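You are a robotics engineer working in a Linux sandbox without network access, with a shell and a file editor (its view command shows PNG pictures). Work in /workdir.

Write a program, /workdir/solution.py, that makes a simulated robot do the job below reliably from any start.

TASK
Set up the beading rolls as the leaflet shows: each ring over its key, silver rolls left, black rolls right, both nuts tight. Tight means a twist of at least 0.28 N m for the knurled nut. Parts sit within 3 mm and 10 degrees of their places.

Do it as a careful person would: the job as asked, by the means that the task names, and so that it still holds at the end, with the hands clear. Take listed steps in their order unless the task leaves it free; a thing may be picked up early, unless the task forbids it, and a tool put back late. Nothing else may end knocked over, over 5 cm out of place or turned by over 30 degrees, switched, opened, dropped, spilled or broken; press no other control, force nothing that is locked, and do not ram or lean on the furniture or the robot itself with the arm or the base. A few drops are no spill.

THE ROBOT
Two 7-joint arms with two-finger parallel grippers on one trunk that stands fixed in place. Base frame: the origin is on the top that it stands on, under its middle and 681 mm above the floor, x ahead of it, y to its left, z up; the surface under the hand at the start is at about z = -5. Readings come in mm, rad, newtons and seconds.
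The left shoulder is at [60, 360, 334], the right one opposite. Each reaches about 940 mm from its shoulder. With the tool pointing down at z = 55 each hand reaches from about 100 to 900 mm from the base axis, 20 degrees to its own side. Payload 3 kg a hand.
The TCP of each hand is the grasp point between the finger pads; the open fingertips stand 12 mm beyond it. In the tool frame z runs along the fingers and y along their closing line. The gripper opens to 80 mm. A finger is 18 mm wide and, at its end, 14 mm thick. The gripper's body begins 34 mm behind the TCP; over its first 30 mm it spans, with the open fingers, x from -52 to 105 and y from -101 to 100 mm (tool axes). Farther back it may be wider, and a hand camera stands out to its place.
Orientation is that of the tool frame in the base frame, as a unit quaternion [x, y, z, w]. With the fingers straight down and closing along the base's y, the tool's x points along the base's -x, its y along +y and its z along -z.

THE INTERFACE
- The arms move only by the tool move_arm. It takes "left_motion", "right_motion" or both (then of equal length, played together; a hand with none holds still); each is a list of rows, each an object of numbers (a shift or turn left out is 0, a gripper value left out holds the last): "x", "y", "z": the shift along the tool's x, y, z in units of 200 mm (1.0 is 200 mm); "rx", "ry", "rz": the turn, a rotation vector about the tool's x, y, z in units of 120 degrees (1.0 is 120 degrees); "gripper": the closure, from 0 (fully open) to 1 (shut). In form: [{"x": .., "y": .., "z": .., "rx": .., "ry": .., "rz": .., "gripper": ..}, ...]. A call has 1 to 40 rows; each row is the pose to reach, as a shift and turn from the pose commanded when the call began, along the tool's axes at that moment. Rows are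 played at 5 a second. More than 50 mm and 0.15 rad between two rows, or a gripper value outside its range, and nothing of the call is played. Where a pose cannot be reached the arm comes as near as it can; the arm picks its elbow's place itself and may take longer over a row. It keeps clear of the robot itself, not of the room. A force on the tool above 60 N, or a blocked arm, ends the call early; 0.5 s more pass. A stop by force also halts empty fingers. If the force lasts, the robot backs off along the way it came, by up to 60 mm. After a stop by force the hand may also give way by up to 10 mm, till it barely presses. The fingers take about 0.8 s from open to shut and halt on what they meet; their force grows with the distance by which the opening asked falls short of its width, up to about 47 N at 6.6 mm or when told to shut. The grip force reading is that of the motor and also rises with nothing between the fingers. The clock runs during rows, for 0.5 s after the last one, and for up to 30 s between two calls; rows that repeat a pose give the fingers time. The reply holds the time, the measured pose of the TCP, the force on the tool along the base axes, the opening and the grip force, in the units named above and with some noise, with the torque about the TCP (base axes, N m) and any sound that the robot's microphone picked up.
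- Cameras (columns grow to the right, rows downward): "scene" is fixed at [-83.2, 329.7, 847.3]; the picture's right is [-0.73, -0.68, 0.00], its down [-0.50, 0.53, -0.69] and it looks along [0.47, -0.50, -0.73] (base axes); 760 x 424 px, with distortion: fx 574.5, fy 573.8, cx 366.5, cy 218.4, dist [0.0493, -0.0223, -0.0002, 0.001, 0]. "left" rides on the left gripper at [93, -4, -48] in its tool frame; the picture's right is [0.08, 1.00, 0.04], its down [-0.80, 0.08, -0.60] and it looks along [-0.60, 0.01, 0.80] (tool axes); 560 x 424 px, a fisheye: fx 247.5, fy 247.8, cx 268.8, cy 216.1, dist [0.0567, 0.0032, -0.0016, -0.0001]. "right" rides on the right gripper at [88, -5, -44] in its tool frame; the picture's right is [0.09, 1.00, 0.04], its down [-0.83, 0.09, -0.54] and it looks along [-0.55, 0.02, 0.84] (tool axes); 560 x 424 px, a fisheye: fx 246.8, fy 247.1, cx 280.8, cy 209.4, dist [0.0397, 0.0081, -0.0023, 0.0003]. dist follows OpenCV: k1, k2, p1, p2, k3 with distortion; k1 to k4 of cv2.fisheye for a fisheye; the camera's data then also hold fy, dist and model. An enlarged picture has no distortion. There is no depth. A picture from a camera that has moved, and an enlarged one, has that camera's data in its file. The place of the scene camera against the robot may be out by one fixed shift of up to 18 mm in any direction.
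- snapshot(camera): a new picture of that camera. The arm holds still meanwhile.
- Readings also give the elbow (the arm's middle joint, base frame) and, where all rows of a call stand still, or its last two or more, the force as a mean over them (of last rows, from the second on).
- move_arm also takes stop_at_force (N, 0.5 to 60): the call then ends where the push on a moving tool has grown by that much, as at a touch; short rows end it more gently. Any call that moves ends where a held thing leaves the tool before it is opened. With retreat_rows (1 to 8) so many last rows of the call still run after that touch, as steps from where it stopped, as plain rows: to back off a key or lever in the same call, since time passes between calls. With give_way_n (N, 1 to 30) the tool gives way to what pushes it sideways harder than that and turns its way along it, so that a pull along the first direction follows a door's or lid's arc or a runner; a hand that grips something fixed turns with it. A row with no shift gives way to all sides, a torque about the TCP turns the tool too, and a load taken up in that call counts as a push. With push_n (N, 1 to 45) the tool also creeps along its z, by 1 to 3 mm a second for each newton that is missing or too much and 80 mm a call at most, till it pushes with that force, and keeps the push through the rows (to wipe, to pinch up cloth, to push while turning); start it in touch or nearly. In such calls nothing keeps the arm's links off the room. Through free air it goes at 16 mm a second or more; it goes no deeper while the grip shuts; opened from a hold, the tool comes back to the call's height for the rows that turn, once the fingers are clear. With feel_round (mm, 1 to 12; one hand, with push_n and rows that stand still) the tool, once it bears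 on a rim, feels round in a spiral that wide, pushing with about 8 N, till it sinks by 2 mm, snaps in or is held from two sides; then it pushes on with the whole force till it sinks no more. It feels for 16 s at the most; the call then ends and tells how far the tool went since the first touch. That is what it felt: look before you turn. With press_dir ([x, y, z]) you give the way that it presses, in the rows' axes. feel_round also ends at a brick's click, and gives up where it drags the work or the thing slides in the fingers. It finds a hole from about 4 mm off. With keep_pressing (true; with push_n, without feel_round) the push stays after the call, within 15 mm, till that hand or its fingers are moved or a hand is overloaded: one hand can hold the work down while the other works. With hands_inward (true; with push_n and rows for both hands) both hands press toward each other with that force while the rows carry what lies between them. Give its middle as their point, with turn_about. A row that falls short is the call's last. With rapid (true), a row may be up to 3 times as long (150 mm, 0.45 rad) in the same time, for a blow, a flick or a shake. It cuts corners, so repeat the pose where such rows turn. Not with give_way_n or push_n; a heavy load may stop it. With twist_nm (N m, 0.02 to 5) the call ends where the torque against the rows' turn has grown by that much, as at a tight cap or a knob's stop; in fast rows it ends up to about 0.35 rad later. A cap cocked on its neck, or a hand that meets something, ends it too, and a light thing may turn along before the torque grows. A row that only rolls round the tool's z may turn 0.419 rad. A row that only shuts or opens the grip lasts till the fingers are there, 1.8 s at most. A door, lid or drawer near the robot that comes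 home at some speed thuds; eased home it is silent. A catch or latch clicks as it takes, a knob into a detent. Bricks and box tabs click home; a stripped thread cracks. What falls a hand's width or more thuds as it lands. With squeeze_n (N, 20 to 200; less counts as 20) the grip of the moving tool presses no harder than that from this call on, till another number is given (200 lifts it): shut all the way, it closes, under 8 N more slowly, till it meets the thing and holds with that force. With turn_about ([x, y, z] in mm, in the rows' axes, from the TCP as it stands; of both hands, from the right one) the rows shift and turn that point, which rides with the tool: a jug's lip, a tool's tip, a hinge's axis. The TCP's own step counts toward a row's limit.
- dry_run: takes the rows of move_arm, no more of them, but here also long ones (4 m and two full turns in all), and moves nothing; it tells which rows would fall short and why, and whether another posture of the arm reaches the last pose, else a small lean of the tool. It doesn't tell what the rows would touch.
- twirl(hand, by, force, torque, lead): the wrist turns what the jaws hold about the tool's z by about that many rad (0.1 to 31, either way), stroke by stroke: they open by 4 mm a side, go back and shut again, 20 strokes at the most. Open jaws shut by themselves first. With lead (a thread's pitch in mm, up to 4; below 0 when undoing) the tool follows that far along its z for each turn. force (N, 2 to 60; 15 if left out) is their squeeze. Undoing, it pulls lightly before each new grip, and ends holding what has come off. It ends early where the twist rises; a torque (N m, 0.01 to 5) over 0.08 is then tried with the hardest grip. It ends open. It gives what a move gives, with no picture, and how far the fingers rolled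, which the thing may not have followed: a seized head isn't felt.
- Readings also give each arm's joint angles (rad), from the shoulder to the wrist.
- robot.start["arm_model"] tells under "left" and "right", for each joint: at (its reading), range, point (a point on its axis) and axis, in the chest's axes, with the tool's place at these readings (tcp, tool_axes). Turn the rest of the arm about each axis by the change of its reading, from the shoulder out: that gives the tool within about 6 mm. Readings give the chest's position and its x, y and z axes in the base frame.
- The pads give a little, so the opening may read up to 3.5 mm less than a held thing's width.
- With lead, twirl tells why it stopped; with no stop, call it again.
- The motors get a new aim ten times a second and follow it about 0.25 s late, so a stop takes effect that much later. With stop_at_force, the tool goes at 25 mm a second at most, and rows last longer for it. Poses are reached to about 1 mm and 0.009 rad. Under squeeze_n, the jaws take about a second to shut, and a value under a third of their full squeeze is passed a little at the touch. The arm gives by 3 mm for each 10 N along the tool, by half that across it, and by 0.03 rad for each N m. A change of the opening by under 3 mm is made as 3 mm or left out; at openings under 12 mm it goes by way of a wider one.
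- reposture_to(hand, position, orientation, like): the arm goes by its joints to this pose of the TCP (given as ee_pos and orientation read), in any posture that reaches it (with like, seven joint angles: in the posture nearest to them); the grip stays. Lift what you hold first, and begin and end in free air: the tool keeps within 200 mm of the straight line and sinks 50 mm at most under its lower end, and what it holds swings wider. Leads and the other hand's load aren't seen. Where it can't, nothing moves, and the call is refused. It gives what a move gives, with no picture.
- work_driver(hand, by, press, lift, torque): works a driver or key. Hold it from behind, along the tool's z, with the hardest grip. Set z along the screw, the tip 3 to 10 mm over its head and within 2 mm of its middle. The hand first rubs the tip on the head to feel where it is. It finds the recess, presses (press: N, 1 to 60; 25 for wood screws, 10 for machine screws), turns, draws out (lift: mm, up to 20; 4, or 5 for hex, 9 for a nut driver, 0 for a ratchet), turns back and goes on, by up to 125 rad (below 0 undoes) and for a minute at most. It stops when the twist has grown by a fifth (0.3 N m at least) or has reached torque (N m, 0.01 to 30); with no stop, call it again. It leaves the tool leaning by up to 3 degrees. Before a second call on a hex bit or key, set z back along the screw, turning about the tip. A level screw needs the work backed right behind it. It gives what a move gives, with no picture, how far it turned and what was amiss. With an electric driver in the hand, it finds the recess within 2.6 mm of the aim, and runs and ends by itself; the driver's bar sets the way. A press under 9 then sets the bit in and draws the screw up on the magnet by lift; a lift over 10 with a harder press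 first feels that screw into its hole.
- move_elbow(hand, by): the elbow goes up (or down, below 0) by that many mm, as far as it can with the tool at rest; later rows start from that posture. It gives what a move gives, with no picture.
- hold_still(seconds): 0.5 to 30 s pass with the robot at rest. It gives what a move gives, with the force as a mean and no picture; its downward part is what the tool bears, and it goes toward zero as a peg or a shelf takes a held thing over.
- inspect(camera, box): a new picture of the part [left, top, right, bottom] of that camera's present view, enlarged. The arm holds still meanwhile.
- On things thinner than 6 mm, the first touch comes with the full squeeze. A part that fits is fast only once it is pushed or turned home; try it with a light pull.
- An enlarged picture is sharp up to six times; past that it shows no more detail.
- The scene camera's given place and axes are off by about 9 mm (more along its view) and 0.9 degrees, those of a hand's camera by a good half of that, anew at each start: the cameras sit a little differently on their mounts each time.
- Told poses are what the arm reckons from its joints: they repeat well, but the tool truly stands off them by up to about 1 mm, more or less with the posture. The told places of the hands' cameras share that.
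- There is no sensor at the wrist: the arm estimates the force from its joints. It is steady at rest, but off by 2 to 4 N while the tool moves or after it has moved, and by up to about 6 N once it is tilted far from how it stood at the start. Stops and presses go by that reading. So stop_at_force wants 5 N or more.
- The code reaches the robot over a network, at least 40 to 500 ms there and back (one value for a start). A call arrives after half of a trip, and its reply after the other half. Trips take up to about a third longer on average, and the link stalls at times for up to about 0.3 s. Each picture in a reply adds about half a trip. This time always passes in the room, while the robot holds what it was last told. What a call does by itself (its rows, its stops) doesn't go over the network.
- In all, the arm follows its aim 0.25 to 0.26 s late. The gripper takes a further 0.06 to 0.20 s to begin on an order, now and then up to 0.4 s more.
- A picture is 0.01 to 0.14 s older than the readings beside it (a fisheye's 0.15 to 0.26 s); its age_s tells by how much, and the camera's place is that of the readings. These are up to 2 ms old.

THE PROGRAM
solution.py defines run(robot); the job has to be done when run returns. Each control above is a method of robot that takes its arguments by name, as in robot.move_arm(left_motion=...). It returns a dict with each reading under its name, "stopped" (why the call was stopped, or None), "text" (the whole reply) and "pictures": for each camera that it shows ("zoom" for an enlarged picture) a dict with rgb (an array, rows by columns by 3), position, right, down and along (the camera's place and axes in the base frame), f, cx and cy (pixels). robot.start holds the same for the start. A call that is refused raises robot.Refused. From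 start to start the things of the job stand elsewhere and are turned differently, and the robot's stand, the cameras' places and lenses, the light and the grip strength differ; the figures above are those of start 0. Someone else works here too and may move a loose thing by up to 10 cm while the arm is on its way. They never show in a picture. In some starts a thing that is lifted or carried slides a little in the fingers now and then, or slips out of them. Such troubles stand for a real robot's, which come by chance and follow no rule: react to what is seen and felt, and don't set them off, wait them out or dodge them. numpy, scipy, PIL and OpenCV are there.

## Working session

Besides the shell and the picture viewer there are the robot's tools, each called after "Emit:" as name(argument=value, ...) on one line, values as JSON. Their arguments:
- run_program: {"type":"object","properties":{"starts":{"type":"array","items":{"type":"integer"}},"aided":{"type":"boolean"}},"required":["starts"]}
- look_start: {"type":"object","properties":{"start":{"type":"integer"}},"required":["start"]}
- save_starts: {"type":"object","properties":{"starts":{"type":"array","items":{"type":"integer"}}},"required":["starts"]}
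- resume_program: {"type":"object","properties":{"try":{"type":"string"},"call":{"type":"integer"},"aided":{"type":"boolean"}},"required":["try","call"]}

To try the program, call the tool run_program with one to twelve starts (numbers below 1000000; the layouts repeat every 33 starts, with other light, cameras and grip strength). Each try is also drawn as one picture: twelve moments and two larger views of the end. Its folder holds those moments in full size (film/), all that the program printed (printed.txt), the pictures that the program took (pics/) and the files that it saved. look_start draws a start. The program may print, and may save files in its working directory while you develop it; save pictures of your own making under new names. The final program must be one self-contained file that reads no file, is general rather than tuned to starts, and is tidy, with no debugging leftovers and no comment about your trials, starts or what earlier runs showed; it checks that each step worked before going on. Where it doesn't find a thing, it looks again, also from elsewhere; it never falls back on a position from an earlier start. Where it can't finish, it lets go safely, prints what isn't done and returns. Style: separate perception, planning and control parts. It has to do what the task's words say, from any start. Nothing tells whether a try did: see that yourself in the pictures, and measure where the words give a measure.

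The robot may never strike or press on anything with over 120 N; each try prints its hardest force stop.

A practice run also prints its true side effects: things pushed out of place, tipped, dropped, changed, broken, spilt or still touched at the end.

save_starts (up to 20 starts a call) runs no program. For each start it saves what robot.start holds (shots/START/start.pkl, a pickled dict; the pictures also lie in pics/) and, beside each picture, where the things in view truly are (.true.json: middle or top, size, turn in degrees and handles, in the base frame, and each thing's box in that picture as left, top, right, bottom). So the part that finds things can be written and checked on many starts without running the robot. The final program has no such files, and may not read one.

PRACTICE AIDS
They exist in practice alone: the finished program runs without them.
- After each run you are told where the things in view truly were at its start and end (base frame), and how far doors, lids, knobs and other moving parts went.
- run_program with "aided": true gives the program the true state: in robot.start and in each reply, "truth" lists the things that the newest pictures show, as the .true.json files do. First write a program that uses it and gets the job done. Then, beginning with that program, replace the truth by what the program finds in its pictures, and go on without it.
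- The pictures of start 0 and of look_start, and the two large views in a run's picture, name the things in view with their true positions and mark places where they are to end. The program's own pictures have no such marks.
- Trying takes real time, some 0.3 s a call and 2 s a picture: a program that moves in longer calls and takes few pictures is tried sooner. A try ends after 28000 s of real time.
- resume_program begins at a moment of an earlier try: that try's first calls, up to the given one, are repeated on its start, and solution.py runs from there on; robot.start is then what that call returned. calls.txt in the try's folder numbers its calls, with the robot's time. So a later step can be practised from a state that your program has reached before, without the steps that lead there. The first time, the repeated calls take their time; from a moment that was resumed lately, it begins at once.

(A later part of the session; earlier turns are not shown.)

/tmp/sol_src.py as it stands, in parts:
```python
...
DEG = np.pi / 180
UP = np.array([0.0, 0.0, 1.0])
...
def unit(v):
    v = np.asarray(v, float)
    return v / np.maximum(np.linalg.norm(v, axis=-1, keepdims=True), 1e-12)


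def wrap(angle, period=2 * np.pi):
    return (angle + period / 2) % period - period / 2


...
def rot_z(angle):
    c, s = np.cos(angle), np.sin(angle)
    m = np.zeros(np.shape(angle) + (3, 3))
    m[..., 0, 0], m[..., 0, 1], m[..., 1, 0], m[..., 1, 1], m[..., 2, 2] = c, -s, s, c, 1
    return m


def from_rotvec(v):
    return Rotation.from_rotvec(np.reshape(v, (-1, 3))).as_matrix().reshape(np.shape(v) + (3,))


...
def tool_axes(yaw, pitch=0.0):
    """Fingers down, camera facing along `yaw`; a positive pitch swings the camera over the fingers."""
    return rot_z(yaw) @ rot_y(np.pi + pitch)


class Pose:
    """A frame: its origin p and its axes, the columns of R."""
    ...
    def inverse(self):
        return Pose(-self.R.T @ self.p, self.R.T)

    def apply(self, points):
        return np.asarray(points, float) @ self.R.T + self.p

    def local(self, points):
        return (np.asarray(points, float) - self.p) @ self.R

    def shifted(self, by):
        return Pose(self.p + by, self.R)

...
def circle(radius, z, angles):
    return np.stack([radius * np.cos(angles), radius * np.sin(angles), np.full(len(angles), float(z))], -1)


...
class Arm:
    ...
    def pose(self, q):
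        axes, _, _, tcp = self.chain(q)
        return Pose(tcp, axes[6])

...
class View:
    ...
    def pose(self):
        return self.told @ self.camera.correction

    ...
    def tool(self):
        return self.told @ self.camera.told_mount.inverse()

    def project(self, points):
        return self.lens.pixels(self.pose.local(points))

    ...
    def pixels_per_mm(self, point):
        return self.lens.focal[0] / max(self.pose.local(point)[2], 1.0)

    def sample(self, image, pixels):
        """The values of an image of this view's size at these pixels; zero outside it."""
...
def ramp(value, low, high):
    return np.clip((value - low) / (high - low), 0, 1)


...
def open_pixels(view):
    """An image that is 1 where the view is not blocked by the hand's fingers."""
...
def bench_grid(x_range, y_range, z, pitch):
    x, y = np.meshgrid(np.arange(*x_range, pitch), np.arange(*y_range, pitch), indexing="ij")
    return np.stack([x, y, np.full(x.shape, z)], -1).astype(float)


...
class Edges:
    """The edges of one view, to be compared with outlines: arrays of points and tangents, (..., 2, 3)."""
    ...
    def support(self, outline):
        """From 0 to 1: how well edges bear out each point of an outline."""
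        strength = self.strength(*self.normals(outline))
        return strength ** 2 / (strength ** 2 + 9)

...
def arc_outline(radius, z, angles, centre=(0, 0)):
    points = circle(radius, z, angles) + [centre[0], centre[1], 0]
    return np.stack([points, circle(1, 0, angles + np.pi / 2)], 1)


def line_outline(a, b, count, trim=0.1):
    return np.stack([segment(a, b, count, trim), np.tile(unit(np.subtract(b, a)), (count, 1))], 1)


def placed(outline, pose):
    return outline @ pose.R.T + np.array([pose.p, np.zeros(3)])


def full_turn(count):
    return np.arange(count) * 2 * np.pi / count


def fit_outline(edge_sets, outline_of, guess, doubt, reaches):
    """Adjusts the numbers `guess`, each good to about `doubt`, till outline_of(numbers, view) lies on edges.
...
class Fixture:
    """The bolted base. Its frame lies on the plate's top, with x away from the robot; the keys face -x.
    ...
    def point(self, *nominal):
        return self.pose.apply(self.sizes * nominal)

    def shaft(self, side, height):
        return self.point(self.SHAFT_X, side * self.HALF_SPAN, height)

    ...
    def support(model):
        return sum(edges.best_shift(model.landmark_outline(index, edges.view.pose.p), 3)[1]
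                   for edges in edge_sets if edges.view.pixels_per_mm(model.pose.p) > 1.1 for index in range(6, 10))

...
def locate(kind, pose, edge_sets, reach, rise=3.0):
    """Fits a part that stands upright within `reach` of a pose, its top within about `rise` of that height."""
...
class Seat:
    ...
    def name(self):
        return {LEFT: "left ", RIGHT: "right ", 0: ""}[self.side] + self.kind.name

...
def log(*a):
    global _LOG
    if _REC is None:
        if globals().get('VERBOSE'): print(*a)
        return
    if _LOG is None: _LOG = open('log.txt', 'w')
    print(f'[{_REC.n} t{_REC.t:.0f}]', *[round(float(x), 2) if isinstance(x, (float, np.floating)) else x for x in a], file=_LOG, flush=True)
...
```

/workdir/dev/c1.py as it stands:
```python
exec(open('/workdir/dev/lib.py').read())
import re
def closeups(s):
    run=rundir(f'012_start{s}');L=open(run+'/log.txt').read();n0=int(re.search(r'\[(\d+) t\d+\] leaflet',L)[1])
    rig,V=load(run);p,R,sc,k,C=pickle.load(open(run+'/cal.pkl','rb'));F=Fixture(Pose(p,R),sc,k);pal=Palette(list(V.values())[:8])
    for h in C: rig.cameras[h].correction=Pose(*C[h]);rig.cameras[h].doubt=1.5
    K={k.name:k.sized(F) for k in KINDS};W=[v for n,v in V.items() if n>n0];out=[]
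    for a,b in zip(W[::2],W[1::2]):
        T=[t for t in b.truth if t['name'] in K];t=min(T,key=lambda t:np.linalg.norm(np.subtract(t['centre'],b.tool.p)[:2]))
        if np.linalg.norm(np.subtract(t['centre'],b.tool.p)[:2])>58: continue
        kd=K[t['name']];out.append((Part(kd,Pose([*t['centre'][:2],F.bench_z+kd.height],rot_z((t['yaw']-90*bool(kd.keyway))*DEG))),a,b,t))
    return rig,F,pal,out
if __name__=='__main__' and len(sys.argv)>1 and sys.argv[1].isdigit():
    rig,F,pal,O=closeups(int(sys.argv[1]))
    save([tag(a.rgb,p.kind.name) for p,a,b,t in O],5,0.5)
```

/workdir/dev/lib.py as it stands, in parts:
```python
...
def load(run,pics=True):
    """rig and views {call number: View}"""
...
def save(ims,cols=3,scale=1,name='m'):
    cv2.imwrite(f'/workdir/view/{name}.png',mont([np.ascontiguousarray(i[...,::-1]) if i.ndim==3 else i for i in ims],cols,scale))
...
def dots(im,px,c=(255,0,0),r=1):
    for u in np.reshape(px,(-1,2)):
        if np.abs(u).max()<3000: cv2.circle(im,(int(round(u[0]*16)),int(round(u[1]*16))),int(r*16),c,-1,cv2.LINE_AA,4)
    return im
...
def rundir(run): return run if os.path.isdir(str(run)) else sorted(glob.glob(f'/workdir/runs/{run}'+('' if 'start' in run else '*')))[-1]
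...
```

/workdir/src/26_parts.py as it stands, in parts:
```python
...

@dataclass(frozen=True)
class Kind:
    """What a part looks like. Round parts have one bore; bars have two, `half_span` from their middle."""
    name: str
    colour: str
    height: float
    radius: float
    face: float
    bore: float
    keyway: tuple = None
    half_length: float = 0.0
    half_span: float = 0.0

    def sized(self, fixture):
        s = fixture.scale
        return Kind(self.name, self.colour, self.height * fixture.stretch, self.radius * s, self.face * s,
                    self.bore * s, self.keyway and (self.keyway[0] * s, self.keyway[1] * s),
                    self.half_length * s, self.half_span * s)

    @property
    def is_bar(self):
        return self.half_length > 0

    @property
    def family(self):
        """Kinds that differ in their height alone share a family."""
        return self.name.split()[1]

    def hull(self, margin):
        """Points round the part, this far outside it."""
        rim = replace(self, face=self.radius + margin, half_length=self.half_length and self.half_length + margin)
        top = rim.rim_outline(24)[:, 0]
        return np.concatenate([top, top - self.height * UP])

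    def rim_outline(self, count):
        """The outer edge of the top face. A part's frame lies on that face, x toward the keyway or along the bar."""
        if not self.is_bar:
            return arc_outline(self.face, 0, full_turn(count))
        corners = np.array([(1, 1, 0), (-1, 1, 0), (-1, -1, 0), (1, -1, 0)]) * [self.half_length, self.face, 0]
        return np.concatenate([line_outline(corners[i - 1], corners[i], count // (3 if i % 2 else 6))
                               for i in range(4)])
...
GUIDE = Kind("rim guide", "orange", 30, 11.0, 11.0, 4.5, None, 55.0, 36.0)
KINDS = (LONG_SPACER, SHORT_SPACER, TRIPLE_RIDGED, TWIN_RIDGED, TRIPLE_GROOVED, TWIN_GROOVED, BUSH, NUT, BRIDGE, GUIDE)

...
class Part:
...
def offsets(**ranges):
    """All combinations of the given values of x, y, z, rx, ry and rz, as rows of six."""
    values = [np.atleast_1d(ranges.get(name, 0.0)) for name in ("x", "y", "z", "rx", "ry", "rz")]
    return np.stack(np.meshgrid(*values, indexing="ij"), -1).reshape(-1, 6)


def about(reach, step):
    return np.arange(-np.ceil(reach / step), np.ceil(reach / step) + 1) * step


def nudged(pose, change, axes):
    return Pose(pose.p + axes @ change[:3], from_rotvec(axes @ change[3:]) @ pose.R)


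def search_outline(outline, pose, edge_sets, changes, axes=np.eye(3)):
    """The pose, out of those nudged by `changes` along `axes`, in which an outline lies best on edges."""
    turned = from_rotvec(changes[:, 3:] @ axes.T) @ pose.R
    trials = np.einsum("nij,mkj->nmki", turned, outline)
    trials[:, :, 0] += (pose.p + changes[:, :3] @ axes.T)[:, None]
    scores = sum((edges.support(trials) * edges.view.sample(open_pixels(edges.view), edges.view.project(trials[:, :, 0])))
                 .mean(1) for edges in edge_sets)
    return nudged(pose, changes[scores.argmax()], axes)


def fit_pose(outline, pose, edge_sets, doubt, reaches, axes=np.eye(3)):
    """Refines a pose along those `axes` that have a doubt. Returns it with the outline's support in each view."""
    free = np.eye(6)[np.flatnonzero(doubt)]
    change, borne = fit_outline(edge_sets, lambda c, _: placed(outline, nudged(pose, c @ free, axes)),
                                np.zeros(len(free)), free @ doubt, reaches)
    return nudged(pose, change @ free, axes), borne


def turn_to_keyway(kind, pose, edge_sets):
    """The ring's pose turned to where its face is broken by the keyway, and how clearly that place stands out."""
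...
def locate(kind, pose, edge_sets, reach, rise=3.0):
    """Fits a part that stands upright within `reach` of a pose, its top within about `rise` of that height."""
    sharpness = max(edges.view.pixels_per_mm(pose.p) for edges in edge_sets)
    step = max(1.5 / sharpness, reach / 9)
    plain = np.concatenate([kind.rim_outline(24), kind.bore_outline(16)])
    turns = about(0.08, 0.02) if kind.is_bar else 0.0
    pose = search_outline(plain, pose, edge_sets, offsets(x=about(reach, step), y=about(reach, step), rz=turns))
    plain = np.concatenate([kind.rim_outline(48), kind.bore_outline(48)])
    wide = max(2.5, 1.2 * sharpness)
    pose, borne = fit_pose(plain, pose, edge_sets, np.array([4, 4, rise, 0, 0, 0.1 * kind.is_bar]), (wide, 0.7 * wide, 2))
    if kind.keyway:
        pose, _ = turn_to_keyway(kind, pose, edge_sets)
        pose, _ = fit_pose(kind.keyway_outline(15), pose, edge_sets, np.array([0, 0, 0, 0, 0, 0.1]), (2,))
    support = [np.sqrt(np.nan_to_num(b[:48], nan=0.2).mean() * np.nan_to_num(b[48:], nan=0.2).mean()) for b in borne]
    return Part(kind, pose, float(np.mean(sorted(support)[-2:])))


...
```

View /workdir/view/m.png

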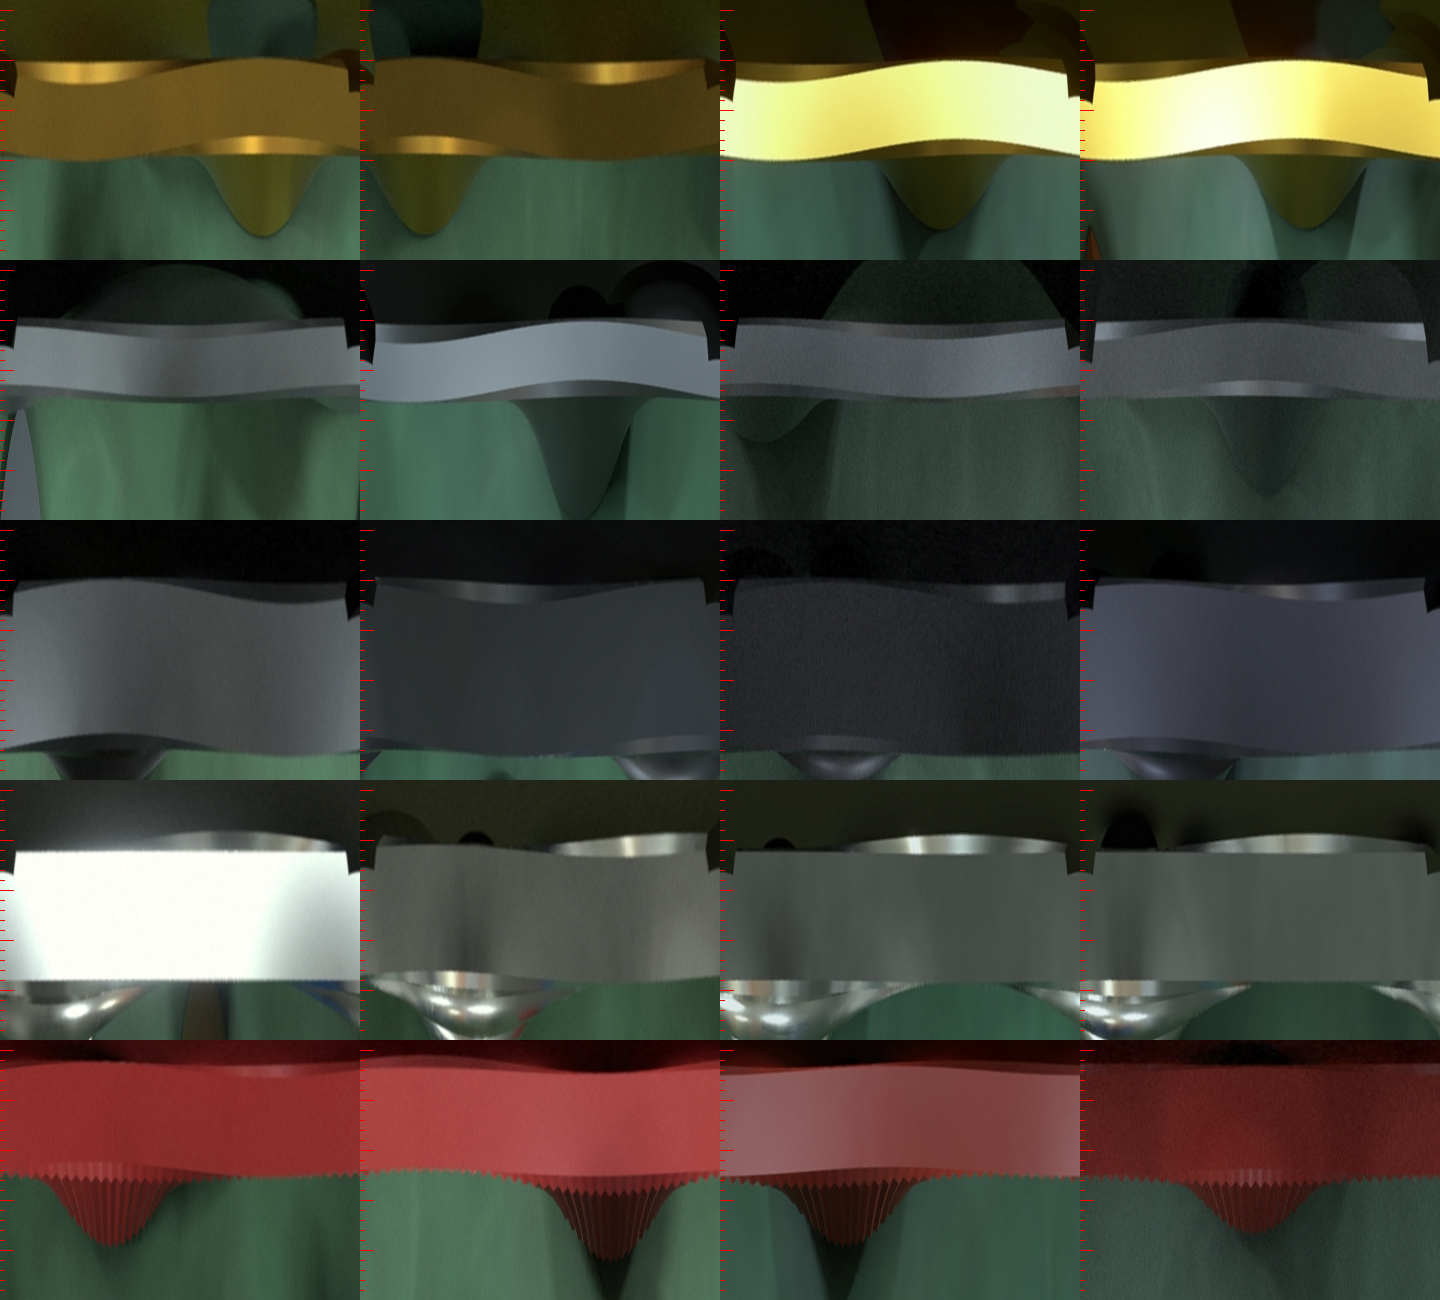

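```bash
cd /workdir && cat > dev/c3.py <<'E'
exec(open('/workdir/dev/c1.py').read())
ims=[]
for s in (1,2,8):
    rig,F,pal,O=closeups(s)
    for p,a,b,t in O:
        if not p.kind.is_bar: continue
        E=[Edges(a,1.5),Edges(b,1.5)];q=locate(p.kind,p.pose,E,4)
        g=bench_grid((-24,24),(-64,64),0,.2)[...,[1,0,2]];im=a.sample(a.rgb,a.project(q.pose.apply(g*F.scale))).astype(np.uint8)
        for x in range(-60,61,5): im[:4+4*(x%10==0),int((x+64)*5)]=255
        for y in range(-20,21,5): im[int((y+24)*5),:6]=255
        ims.append(np.hstack([im,cv2.resize(a.rgb,(240,240))]))
save(ims,1,1)
E
python3 dev/c3.py x
```

```text
(no output)
```

View /workdir/view/m.png

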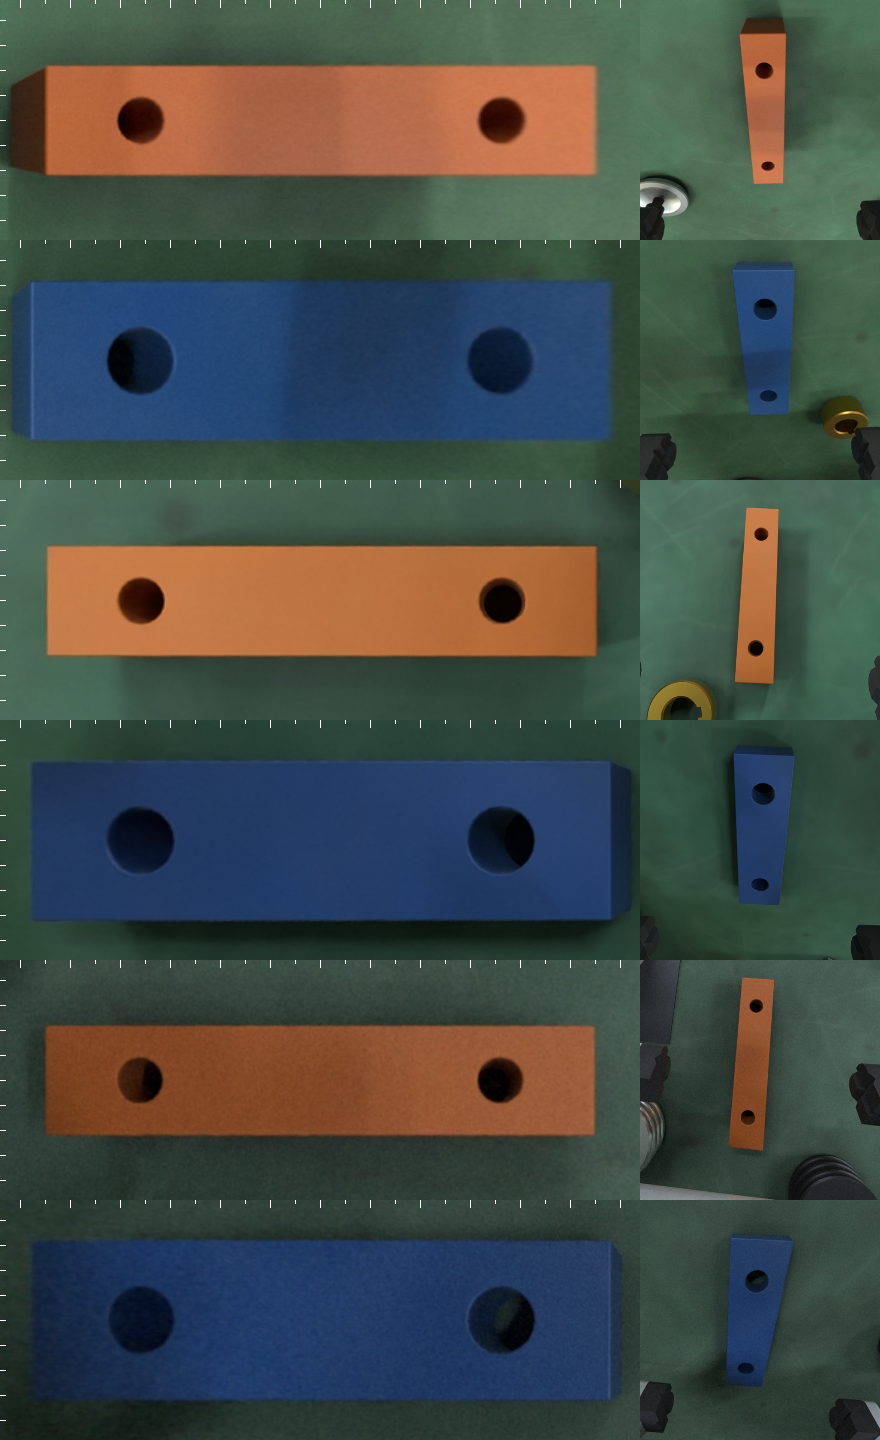

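```bash
cd /workdir && python3 - <<'E'
import re
s=open('src/26_parts.py').read()
a=s.index('@dataclass(frozen=True)');b=s.index('KINDS = (')
s=s[:a]+'''@dataclass(frozen=True)
class Kind:
    """What a part looks like. Its flat top face reaches from `bore` to `face`, with a chamfer beyond both.

    Round parts have one bore; bars have two, `half_span` from their middle.
    """
    name: str
    colour: str
    height: float
    radius: float
    face: float
    bore: float
    chamfer: float = 0.0
    keyway: tuple = None
    half_length: float = 0.0
    half_span: float = 0.0

    def sized(self, fixture):
        s = fixture.scale
        return Kind(self.name, self.colour, self.height * fixture.stretch, self.radius * s, self.face * s,
                    self.bore * s, self.chamfer * s, self.keyway and (self.keyway[0] * s, self.keyway[1] * s),
                    self.half_length * s, self.half_span * s)

    @property
    def is_bar(self):
        return self.half_length > 0

    @property
    def family(self):
        """Kinds that differ in their height alone share a family."""
        return self.name.split()[1]

    @property
    def from_afar(self):
        """The kind as it shows where the two edges of a chamfer blur into one."""
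        return replace(self, face=self.face + 0.6 * self.chamfer, bore=self.bore - 0.7 * self.chamfer, chamfer=0.0)

    def hull(self, margin):
        """Points round the part, this far outside it."""
        rim = replace(self, face=self.radius + margin, half_length=self.half_length and self.half_length + margin)
        top = rim.rim_outline(24)[:, 0]
        return np.concatenate([top, top - self.height * UP])

    def rim_outline(self, count):
        """The outer edge of the top face. A part's frame lies on that face, x toward the keyway or along the bar."""
        if not self.is_bar:
            return arc_outline(self.face, 0, full_turn(count))
        corners = np.array([(1, 1, 0), (-1, 1, 0), (-1, -1, 0), (1, -1, 0)]) * [self.half_length, self.face, 0]
        return np.concatenate([line_outline(corners[i - 1], corners[i], count // (3 if i % 2 else 6))
                               for i in range(4)])

    def bore_outline(self, count):
        if self.is_bar:
            return np.concatenate([arc_outline(self.bore, 0, full_turn(count // 2), (end * self.half_span, 0))
                                   for end in (1, -1)])
        gap = 0.4 if self.keyway else np.pi / count
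        return arc_outline(self.bore, 0, np.linspace(gap, 2 * np.pi - gap, count))

    def face_outline(self, count):
        return np.concatenate([self.rim_outline(count), self.bore_outline(count)])

    def chamfer_outline(self, eye, count):
        """The lower edges of the chamfers, as far as they are turned toward `eye`."""
        angles = np.arctan2(eye[1], eye[0]) + np.linspace(-1.3, 1.3, count if self.keyway else 0)
        return np.concatenate([arc_outline(self.face + self.chamfer, -self.chamfer, angles),
                               arc_outline(self.bore - self.chamfer, -self.chamfer, angles + np.pi)])

    def keyway_outline(self, count):
        depth, half = self.keyway
        mouth = np.sqrt(self.bore ** 2 - half ** 2)
        corners = [(mouth, half, 0), (depth, half, 0), (depth, -half, 0), (mouth, -half, 0)]
        return np.concatenate([line_outline(a, b, count // 3, 0.2) for a, b in zip(corners, corners[1:])])


KEYED = (11.2, 1.0, (13.3, 3.0))
LONG_SPACER = Kind("long spacer", "grey", 26, 17.8, 16.8, *KEYED)
SHORT_SPACER = Kind("short spacer", "grey", 16, 17.8, 16.8, *KEYED)
TRIPLE_RIDGED = Kind("triple ridged roll", "grey", 26, 26.0, 24.0, *KEYED)
TWIN_RIDGED = Kind("twin ridged roll", "grey", 30, 26.5, 24.0, *KEYED)
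TRIPLE_GROOVED = Kind("triple grooved roll", "grey", 26, 27.2, 26.3, *KEYED)
TWIN_GROOVED = Kind("twin grooved roll", "grey", 30, 27.2, 26.3, *KEYED)
BUSH = Kind("brass bush", "brass", 16, 19.8, 18.8, *KEYED)
NUT = Kind("knurled nut", "red", 18, 18.0, 17.0, 6.9, 0.8)
BRIDGE = Kind("steady bridge", "blue", 16, 16.0, 15.85, 6.65, half_length=57.85, half_span=36.0)
GUIDE = Kind("rim guide", "orange", 30, 11.0, 11.0, 4.55, half_length=55.0, half_span=36.0)
'''+s[b:]
s=s.replace('''    plain = np.concatenate([kind.rim_outline(24), kind.bore_outline(16)])
    turns = about(0.08, 0.02) if kind.is_bar else 0.0
    pose = search_outline(plain, pose, edge_sets, offsets(x=about(reach, step), y=about(reach, step), rz=turns))
    plain = np.concatenate([kind.rim_outline(48), kind.bore_outline(48)])
''','''    changes = offsets(x=about(reach, step), y=about(reach, step), rz=about(0.08, 0.02) if kind.is_bar else 0.0)
    pose = search_outline(kind.from_afar.face_outline(24), pose, edge_sets, changes)
    plain = kind.from_afar.face_outline(48)
''')
open('src/26_parts.py','w').write(s)
E
cat > src/28_closeup.py <<'E'

# ======================================================================================
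# Perception: close-ups of a part on the bench, in the hand and in its seat
# ======================================================================================

def close_edges(view, point, width):
    """The edges of a view that are about `width` mm wide at a point."""
    return Edges(view, max(width * view.pixels_per_mm(point), 1.0))


def close_outline(kind, pose, view, count):
    return np.concatenate([kind.face_outline(count), kind.chamfer_outline(pose.local(view.pose.p), count // 4)])


def sight_axes(view, point):
    """Axes with x level and across the line of sight to a point, and z along it."""
    ahead = unit(point - view.pose.p)
    across = unit(np.cross(ahead, view.tool.R[:, 2]))
    return np.array([across, np.cross(ahead, across), ahead]).T


def refine_closely(kind, pose, views, doubt, axes=np.eye(3)):
    """Fits a part, which is known to half a millimetre, with its keyway."""
    edge_sets = [close_edges(view, pose.p, 0.17) for view in views]
    reaches = np.maximum(np.array([0.7, 0.45, 0.3]) * views[-1].pixels_per_mm(pose.p), 2)
    pose, borne = fit_pose(close_outline(kind, pose, views[-1], 72), pose, edge_sets, np.array(doubt), reaches, axes)
    quality = np.sqrt(np.prod([np.nan_to_num(b, nan=0.4).mean() for b in (borne[-1][:72], borne[-1][72:144])]))
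    if kind.keyway:
        pose, clearness = turn_to_keyway(kind, pose, edge_sets)
        notch = kind.keyway_outline(24)
        pose = search_outline(notch, pose, edge_sets, offsets(rz=about(8, 0.5) * DEG), pose.R)
        pose, _ = fit_pose(notch, pose, edge_sets, np.array([0, 0, 0, 0, 0, 0.05]), reaches[-1:], pose.R)
        quality *= 0.5 + 0.5 * ramp(clearness, 0.1, 0.3)
    return Part(kind, pose, float(quality))


def fit_standing(kind, pose, views, reach):
    """A part that stands upright within `reach` of a pose, from close views of it."""
    view = views[-1]
    for width, changes in ((0.5, offsets(x=about(reach, 1), y=about(reach, 1), z=about(4, 4), rz=0)),
                           (0.25, offsets(x=about(1.4, 0.35), y=about(1.4, 0.35), z=about(4, 2)))):
        edge_sets, outline = [close_edges(view, pose.p, width)], close_outline(kind, pose, view, 36)
        pose = search_outline(outline, pose, edge_sets, changes, sight_axes(view, pose.p))
        if kind.is_bar:
            pose = search_outline(outline, pose, edge_sets, offsets(y=about(2, 0.5), rz=about(0.05, 0.01)), pose.R)
    return refine_closely(kind, pose, views, (3, 3, 3, 0, 0, 0.05 * kind.is_bar))
E
cat > dev/c4.py <<'E'
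exec(open('/workdir/dev/c1.py').read())
import collections,time
D=collections.defaultdict(list);rng=np.random.default_rng(0)
for s in (1,2,8,28):
    rig,F,pal,O=closeups(s)
    for p,a,b,t in O:
        g=Pose(p.pose.p+rng.uniform(-3,3,3),p.pose.R@rot_z(rng.normal(0,.02)));t0=time.time();q=fit_standing(p.kind,g,[a],6);t0=time.time()-t0;q2=fit_standing(p.kind,g,[b],6);q3=fit_standing(p.kind,q.pose,[a,b],2)
        k=p.kind;f=lambda c,v:placed(replace(k,face=k.face+c[3],bore=k.bore+c[4],half_length=k.half_length and k.half_length+c[5]).face_outline(72),q3.pose.shifted(c[:3]*[1,1,0]+(0 if v is a else np.r_[c[6:8],0])))
        q3.pose.p+= (q3.pose.p-b.pose.p)*(p.pose.p[2]-q3.pose.p[2])/(q3.pose.p-b.pose.p)[2]*0
        c,_=fit_outline([Edges(a,1.3),Edges(b,1.3)],f,np.zeros(8),np.ones(8),(4,3,2))
        print(s,f'{p.kind.name:20s}',(q.pose.p-p.pose.p),'z2 %.2f z12 %.2f'%(q2.pose.p[2]-p.pose.p[2],q3.pose.p[2]-p.pose.p[2]),'yaw',[round(wrap(x.pose.yaw-p.pose.yaw,np.pi if p.kind.is_bar else 2*np.pi)/DEG,1).item() for x in(q,q2)],'q %.2f %.2f %.2f'%(q.quality,q2.quality,q3.quality),c[3:6]/F.scale,'%.1fs'%t0)
E
python3 dev/c4.py x
```

```text
1 brass bush           [-0.63  1.23  0.67] z2 0.40 z12 0.11 yaw [0.1, -0.5] q 0.68 0.70 0.69 [ 0.12 -0.09 -0.  ] 0.1s
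1 brass bush           [-0.08  1.1   0.38] z2 0.08 z12 0.02 yaw [-0.1, -0.3] q 0.63 0.69 0.68 [ 0.07 -0.09  0.  ] 0.1s
1 long spacer          [-0.11  0.73  1.71] z2 1.17 z12 1.06 yaw [-0.8, -0.9] q 0.53 0.46 0.46 [ 0.06 -0.15 -0.  ] 0.1s
1 long spacer          [-0.67 -1.01  0.86] z2 0.62 z12 0.63 yaw [-1.4, -0.1] q 0.53 0.62 0.49 [ 0.05 -0.18 -0.  ] 0.1s
1 rim guide            [-0.07 -0.46 -0.36] z2 -0.40 z12 -0.48 yaw [-0.0, -0.0] q 0.95 0.91 0.78 [ 0.   -0.07  0.04] 0.1s
1 twin grooved roll    [ 0.4  -0.37  0.18] z2 -0.05 z12 -0.26 yaw [-0.8, -0.5] q 0.64 0.62 0.48 [ 0.18 -0.13 -0.  ] 0.1s
1 twin ridged roll     [-0.41  0.37 -0.27] z2 -0.26 z12 -0.22 yaw [-0.5, -0.5] q 0.74 0.69 0.69 [ 0.05 -0.14  0.  ] 0.1s
1 knurled nut          [-0.56  1.02 -0.04] z2 0.09 z12 0.03 yaw [-0.2, -0.2] q 0.68 0.69 0.66 [-0.    0.01 -0.  ] 0.1s
1 steady bridge        [-0.38  0.13 -0.32] z2 -0.42 z12 -0.43 yaw [0.3, 0.3] q 0.81 0.81 0.77 [ 0.1  -0.17  0.03] 0.1s
1 knurled nut          [-0.   -0.72  0.17] z2 0.11 z12 -0.04 yaw [1.7, 1.7] q 0.81 0.88 0.81 [0.04 0.02 0.  ] 0.1s
1 triple grooved roll  [-0.99  0.95 -0.09] z2 -0.49 z12 -0.59 yaw [0.1, 0.0] q 0.52 0.64 0.63 [ 0.17 -0.1   0.  ] 0.1s
1 triple ridged roll   [-0.63  0.47 -0.57] z2 -0.21 z12 -0.05 yaw [0.5, 1.2] q 0.82 0.75 0.61 [-0.09 -0.07  0.  ] 0.1s
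2 brass bush           [1.64 0.2  1.  ] z2 0.35 z12 0.12 yaw [-0.1, -0.2] q 0.65 0.71 0.73 [ 0.13 -0.14  0.  ] 0.1s
2 brass bush           [-1.06 -0.82  0.67] z2 0.11 z12 -0.02 yaw [-0.5, -0.6] q 0.65 0.71 0.75 [ 0.1  -0.15 -0.  ] 0.1s
2 short spacer         [ 0.19 -0.78  0.78] z2 0.37 z12 0.54 yaw [-0.5, -0.5] q 0.69 0.72 0.37 [ 0.08 -0.17 -0.  ] 0.1s
2 knurled nut          [ 0.61  0.82 -0.14] z2 -0.35 z12 -0.60 yaw [-0.6, -0.6] q 0.85 0.83 0.79 [0.06 0.05 0.  ] 0.1s
2 rim guide            [-1.32  0.65 -0.9 ] z2 -0.91 z12 -0.97 yaw [-0.3, -0.3] q 0.89 0.91 0.82 [-0.01 -0.06  0.02] 0.1s
2 long spacer          [-2.08 -0.56  0.57] z2 -0.14 z12 -0.79 yaw [0.7, 0.5] q 0.66 0.68 0.65 [ 0.21 -0.05  0.  ] 0.1s
2 short spacer         [ 1.27 -0.01  0.9 ] z2 0.24 z12 -0.10 yaw [-0.0, -0.1] q 0.63 0.68 0.69 [ 0.15 -0.11  0.  ] 0.1s
2 steady bridge        [ 0.44  1.   -0.36] z2 -0.29 z12 -0.30 yaw [-0.2, -0.3] q 0.87 0.86 0.85 [ 0.1  -0.13 -0.02] 0.1s
2 long spacer          [-1.19  1.    0.65] z2 0.33 z12 0.02 yaw [0.1, 0.3] q 0.72 0.72 0.70 [ 0.13 -0.07 -0.  ] 0.1s
2 twin grooved roll    [-0.53  1.12  0.86] z2 0.25 z12 0.21 yaw [-0.2, -0.1] q 0.67 0.70 0.72 [ 0.11 -0.06 -0.  ] 0.1s
2 triple grooved roll  [-1.74  1.31  0.09] z2 -0.11 z12 -0.46 yaw [0.3, 0.2] q 0.67 0.68 0.59 [ 0.16 -0.06  0.  ] 0.1s
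2 twin ridged roll     [-0.69  0.25 -0.53] z2 -0.76 z12 -0.97 yaw [0.2, 0.2] q 0.82 0.83 0.77 [ 0.09  0.04 -0.  ] 0.1s
2 triple ridged roll   [ 0.43  0.68 -0.49] z2 -0.51 z12 -0.71 yaw [0.2, 0.2] q 0.85 0.89 0.85 [0.06 0.01 0.  ] 0.1s
8 brass bush           [1.38 0.51 1.7 ] z2 0.99 z12 0.47 yaw [0.6, 0.9] q 0.54 0.52 0.52 [ 0.22 -0.09 -0.  ] 0.1s
8 brass bush           [0.85 0.79 1.39] z2 0.88 z12 0.83 yaw [0.1, -0.0] q 0.53 0.54 0.51 [ 0.12 -0.07 -0.  ] 0.1s
8 rim guide            [ 0.13  0.36 -0.45] z2 -0.39 z12 -0.39 yaw [0.1, 0.1] q 0.87 0.89 0.88 [ 0.   -0.13 -0.01] 0.1s
8 long spacer          [-0.64  0.08  1.09] z2 0.88 z12 1.08 yaw [0.4, 0.1] q 0.58 0.39 0.38 [ 0.08 -0.13 -0.  ] 0.1s
8 short spacer         [0.63 1.47 1.  ] z2 0.45 z12 0.48 yaw [0.2, 0.1] q 0.54 0.45 0.44 [ 0.15 -0.07  0.  ] 0.1s
8 twin ridged roll     [-0.19  0.21 -0.23] z2 -0.09 z12 -0.27 yaw [-0.3, -0.0] q 0.80 0.73 0.67 [ 0.07 -0.08 -0.  ] 0.1s
8 knurled nut          [-4.91 -0.4   6.07] z2 0.08 z12 -0.43 yaw [-0.9, -0.9] q 0.17 0.51 0.42 [ 0.13  0.04 -0.  ] 0.1s
8 short spacer         [-0.01 -0.64  0.9 ] z2 0.75 z12 0.64 yaw [-0.5, 0.0] q 0.64 0.59 0.56 [ 0.14 -0.11 -0.  ] 0.1s
8 steady bridge        [-0.34  0.76 -0.07] z2 0.23 z12 0.11 yaw [0.4, 0.2] q 0.80 0.77 0.74 [ 0.1  -0.14 -0.03] 0.1s
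8 twin grooved roll    [-0.59  0.92  0.84] z2 0.25 z12 0.03 yaw [-0.1, -0.2] q 0.46 0.55 0.53 [ 0.2  -0.05 -0.  ] 0.1s
8 knurled nut          [-0.09  0.49  0.37] z2 -0.00 z12 -0.24 yaw [0.4, 0.4] q 0.50 0.54 0.50 [0.07 0.03 0.  ] 0.1s
8 triple grooved roll  [ 0.24 -0.21  1.04] z2 0.39 z12 0.46 yaw [-1.2, -0.9] q 0.63 0.53 0.40 [ 0.18 -0.13  0.  ] 0.1s
8 long spacer          [-0.98  1.    0.9 ] z2 0.63 z12 0.74 yaw [0.1, -0.3] q 0.48 0.47 0.47 [ 0.08 -0.12  0.  ] 0.1s
8 triple ridged roll   [-0.15 -0.    0.02] z2 0.06 z12 0.07 yaw [0.4, 0.5] q 0.72 0.70 0.69 [ 0.01 -0.04  0.  ] 0.1s
28 brass bush           [ 0.47 -0.53  0.99] z2 0.27 z12 0.21 yaw [-0.1, -1.1] q 0.71 0.72 0.68 [ 0.13 -0.12  0.  ] 0.1s
28 long spacer          [-1.11 -0.28  0.88] z2 0.32 z12 0.23 yaw [-0.4, -0.5] q 0.63 0.65 0.63 [ 0.13 -0.09 -0.  ] 0.1s
28 long spacer          [-0.79  0.77  0.87] z2 0.66 z12 0.37 yaw [0.1, -0.1] q 0.59 0.62 0.59 [ 0.15 -0.07  0.  ] 0.1s
28 short spacer         [-0.21 -0.43  0.66] z2 0.27 z12 -0.09 yaw [-0.9, -1.0] q 0.64 0.63 0.52 [ 0.2  -0.09 -0.  ] 0.1s
28 knurled nut          [-0.09  0.34 -0.04] z2 0.05 z12 -0.23 yaw [1.1, 1.1] q 0.77 0.82 0.75 [0.04 0.05 0.  ] 0.1s
28 short spacer         [-0.83 -0.08  0.91] z2 0.59 z12 0.41 yaw [-0.0, -0.2] q 0.68 0.73 0.69 [ 0.11 -0.09  0.  ] 0.1s
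28 twin grooved roll    [-0.37 -0.45  0.5 ] z2 0.29 z12 0.17 yaw [0.1, 0.2] q 0.66 0.63 0.52 [ 0.12 -0.08 -0.  ] 0.1s
28 twin ridged roll     [-0.55  0.26 -0.22] z2 0.03 z12 0.04 yaw [0.3, 0.4] q 0.80 0.87 0.83 [-0.02 -0.03 -0.  ] 0.1s
28 triple grooved roll  [ 0.85 -0.43  0.49] z2 0.54 z12 0.59 yaw [0.2, 0.2] q 0.62 0.63 0.62 [ 0.06 -0.15 -0.  ] 0.1s
```

```bash
cd /workdir && python3 - <<'E'
s=open('src/26_parts.py').read()
for a,b in (('KEYED = (11.2,','KEYED = (11.15,'),('17.8, 16.8','18.0, 17.0'),('27.2, 26.3','27.5, 26.5'),('19.8, 18.8','20.0, 19.0'),('16.0, 15.85, 6.65, half_length=57.85','16.0, 15.95, 6.55, half_length=57.85'),('11.0, 11.0, 4.55','11.0, 11.0, 4.5')):
    assert a in s;s=s.replace(a,b)
a=s.index('def search_outline');b=s.index('def fit_pose')
s=s[:a]+'''def likely_poses(outline, pose, edge_sets, changes, axes=np.eye(3)):
    """Out of the poses nudged by `changes` along `axes`, distinct ones that lay an outline on edges, best first."""
    turned = from_rotvec(changes[:, 3:] @ axes.T) @ pose.R
    trials = np.einsum("nij,mkj->nmki", turned, outline)
    trials[:, :, 0] += (pose.p + changes[:, :3] @ axes.T)[:, None]
    scores = np.zeros(len(changes))
    for edges in edge_sets:
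        pixels = edges.view.project(trials[:, :, 0])
        scores += (edges.support(trials) * edges.view.sample(open_pixels(edges.view), pixels)).mean(1)
    while scores.max() >= 0:
        best = scores.argmax()
        yield nudged(pose, changes[best], axes)
        scores[np.linalg.norm(pixels - pixels[best], axis=-1).mean(1) < 1.5 * edges.view.pixels_per_mm(pose.p)] = -1


def search_outline(*search):
    return next(likely_poses(*search))


'''+s[b:]
open('src/26_parts.py','w').write(s)
E
cat > src/28_closeup.py <<'E'

# ======================================================================================
# Perception: close-ups of a part on the bench, in the hand and in its seat
# ======================================================================================

CLEAR_FIT = 0.3  # a close fit with less quality than this has not found the part


class CloseUp:
    """A near view, with its edges at three widths, in which parts are fitted to a fraction of a millimetre."""

    def __init__(self, view, point):
        self.view = view
        self.sharpness = view.pixels_per_mm(point)
        self.coarse, self.medium, self.fine = ([Edges(view, max(width * self.sharpness, least))]
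                                               for width, least in ((0.5, 1.5), (0.25, 1.0), (0.17, 1.0)))
        self.reaches = np.maximum(np.array([0.7, 0.45, 0.3]) * self.sharpness, 2)
        ahead = unit(point - view.pose.p)
        across = unit(np.cross(view.pose.R[:, 1], ahead))
        self.sight_axes = np.array([across, np.cross(ahead, across), ahead]).T

    def outline(self, kind, pose, count=36):
        return np.concatenate([kind.face_outline(count), kind.chamfer_outline(pose.local(self.view.pose.p), count // 4)])

    def refine(self, kind, pose, doubt, axes=np.eye(3)):
        pose, (borne,) = fit_pose(self.outline(kind, pose, 72), pose, self.fine, np.array(doubt), self.reaches, axes)
        rim, bore = np.nan_to_num(borne[:144], nan=CLEAR_FIT).reshape(2, -1).mean(1)
        return Part(kind, pose, float(np.sqrt(rim * bore)))

    def best_of(self, parts):
        """The clearest of several fits, turned to its keyway."""
        part = max(itertools.islice(parts, 4), key=lambda p: p.quality)
        if part.kind.keyway:
            notch = part.kind.keyway_outline(24)
            pose, clearness = turn_to_keyway(part.kind, part.pose, self.fine)
            pose = search_outline(notch, pose, self.fine, offsets(rz=about(8, 0.5) * DEG), pose.R)
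            part.pose, _ = fit_pose(notch, pose, self.fine, np.array([0, 0, 0, 0, 0, 0.05]), self.reaches[-1:], pose.R)
            part.quality *= 0.4 + 0.6 * ramp(clearness, 0.05, 0.25)
            part.info = clearness #dev
        return part

    def standing(self, kind, guess, reach):
        """The part that stands upright within `reach` of a pose."""
        def polish(pose):
            changes = offsets(x=about(1.05, 0.35), y=about(1.05, 0.35), z=about(4, 2))
            pose = search_outline(outline, pose, self.medium, changes, self.sight_axes)
            if kind.is_bar:
                pose = search_outline(outline, pose, self.medium, offsets(y=about(2, 0.4), rz=about(0.06, 0.007)), pose.R)
            return self.refine(kind, pose, (3, 3, 3, 0, 0, 0.05 * kind.is_bar))

        outline = self.outline(kind, guess)
        spread = offsets(x=about(reach, 1), y=about(reach, 1), z=about(5, 5))
        return self.best_of(map(polish, likely_poses(outline, guess, self.coarse, spread, self.sight_axes)))

    def held(self, kind, grip):
        """The part in the fingers, which may have slid and swung between them since it had this grip."""
        def polish(pose):
            changes = offsets(x=about(1, 0.5), y=about(0.8, 0.4), z=about(0.7, 0.35), ry=about(swing, swing / 2))
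            pose = search_outline(outline, pose, self.medium, changes, tool.R)
            return self.refine(kind, pose @ grip.inverse(), (3, 1, 3, 0.02, 0.1, 0.02 * kind.is_bar), tool.R)

        tool, swing = self.view.tool, 1.2 / max(kind.radius, kind.half_length)
        outline = placed(self.outline(kind, tool @ grip.inverse()), grip.inverse())
        for slide, tilt in ((2, swing), (8, 0.3)):
            spread = offsets(x=about(slide, 1.3), z=about(slide, 1) + slide // 3, ry=about(tilt, swing))
            part = self.best_of(map(polish, likely_poses(outline[::2], tool, self.coarse, spread, tool.R)))
            if part.quality > 1.5 * CLEAR_FIT:
                break
        return part

    def tip_shift(self, centre, radius):
        """How far the flat tip of a shaft or pin shows beside where it was thought; None if it does not show."""
        outline, pose = arc_outline(radius, 0, full_turn(40)), Pose(centre)
        pose = search_outline(outline, pose, self.medium, offsets(x=about(2.7, 0.3), y=about(2.7, 0.3)))
        pose, (borne,) = fit_pose(outline, pose, self.fine, np.array([1, 1, 0, 0, 0, 0]), self.reaches[1:])
        log('tip', pose.p - centre, np.nan_to_num(borne).mean()) #dev
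        return pose.p - centre if np.nan_to_num(borne).mean() > CLEAR_FIT else None
E
cat > dev/c5.py <<'E'
exec(open('/workdir/dev/c1.py').read())
import time
rng=np.random.default_rng(1);A=[]
for s in (1,2,8,28):
    rig,F,pal,O=closeups(s)
    for p,a,b,t in O:
      for v in (a,a,b):
        g=Pose(p.pose.p+rng.uniform(-3,3,3),p.pose.R@rot_z(rng.normal(0,.02)));q=CloseUp(v,g.p).standing(p.kind,g,6);e=np.r_[q.pose.p-p.pose.p,0 if p.kind.family=='nut' else wrap(q.pose.yaw-p.pose.yaw,np.pi if p.kind.is_bar else 2*np.pi)/DEG,q.quality,getattr(q,'info',1)];A.append(e)
        if abs(e[2])>1 or abs(e[3])>1.5 or e[4]<.45: print(s,p.kind.name,e)
A=np.array(A);print(A.mean(0),A.std(0),A.min(0),A.max(0))
exec(open('/workdir/exp/common.py').read().split('\n')[0]);VERBOSE=1
rig,V=load('011_start2');p,R,sc,k,C=pickle.load(open(rundir('012_start2')+'/cal.pkl','rb'));F=Fixture(Pose(p,R),sc,k);K={k.name:k.sized(F) for k in KINDS}
for h in C: rig.cameras[h].correction=Pose(*C[h]);rig.cameras[h].doubt=1.5
W=list(V.values());ims=[]
for v in W[2::5]:
    t=min(v.truth,key=lambda t:np.linalg.norm(np.subtract(t['centre'],v.tool.p)));kd=K.get(t['name'])
    if not kd: continue
    t0=time.time();c=CloseUp(v,v.tool.p);q=c.held(kd,Pose((0,0,2),tool_axes(0)));print(v.n,kd.name,v.tool.local(q.pose.p),q.pose.p-t['centre']-UP*kd.height/2,'tilt %.1f yaw %.1f q %.2f %.2f'%(q.pose.tilt/DEG,wrap(q.pose.yaw-(t['yaw']-90)*DEG)/DEG,q.quality,q.info),'%.1fs'%(time.time()-t0))
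    tip=min((F.shaft(s,145) for s in(1,-1)),key=lambda x:np.linalg.norm(x-v.tool.p));d=c.tip_shift(tip,5*sc)
    im=dots(v.rgb.copy(),v.project(placed(np.concatenate([c.outline(kd,q.pose),kd.keyway_outline(9)]),q.pose)[:,0]))
    if d is not None: dots(im,v.project(circle(5*sc,0,full_turn(16))+tip+d))
    ims.append(im)
save(ims[:6],3,.8)
E
python3 dev/c5.py x
```

```text
8 knurled nut [-0.1   0.68  0.59  0.    0.41  1.  ]
8 knurled nut [-0.11  0.71  0.56  0.    0.42  1.  ]
[-0.17  0.35 -0.14 -0.02  0.8   0.97] [0.57 0.42 0.33 0.39 0.12 0.04] [-1.88 -0.9  -0.91 -1.14  0.41  0.65] [1.23 1.31 0.62 1.18 0.98 1.  ]
14 long spacer [0.18 0.24 2.57] [-0.05  0.96 -1.14] tilt 0.0 yaw 0.4 q 0.60 0.95 0.2s
tip [-0.61  0.34  0.  ] 0.7767842570788535
34 long spacer [-8.98 -1.74 -4.49] [-10.87  66.5  176.82] tilt 16.4 yaw 5.8 q 0.32 1.00 0.4s
tip [ 0.45 -0.71  0.  ] 0.9255509682148404
53 triple ridged roll [-0.84 -0.16  3.14] [-0.18  0.68 -0.7 ] tilt 1.1 yaw 0.2 q 0.81 0.97 0.2s
tip [-0.51 -0.04  0.  ] 0.820994941290493
74 triple ridged roll [ 7.85  0.7  -2.73] [  8.36 -66.24  76.04] tilt 17.3 yaw 161.0 q 0.19 0.23 0.4s
tip [ 0.38 -1.25  0.  ] 0.9519790658736067
```

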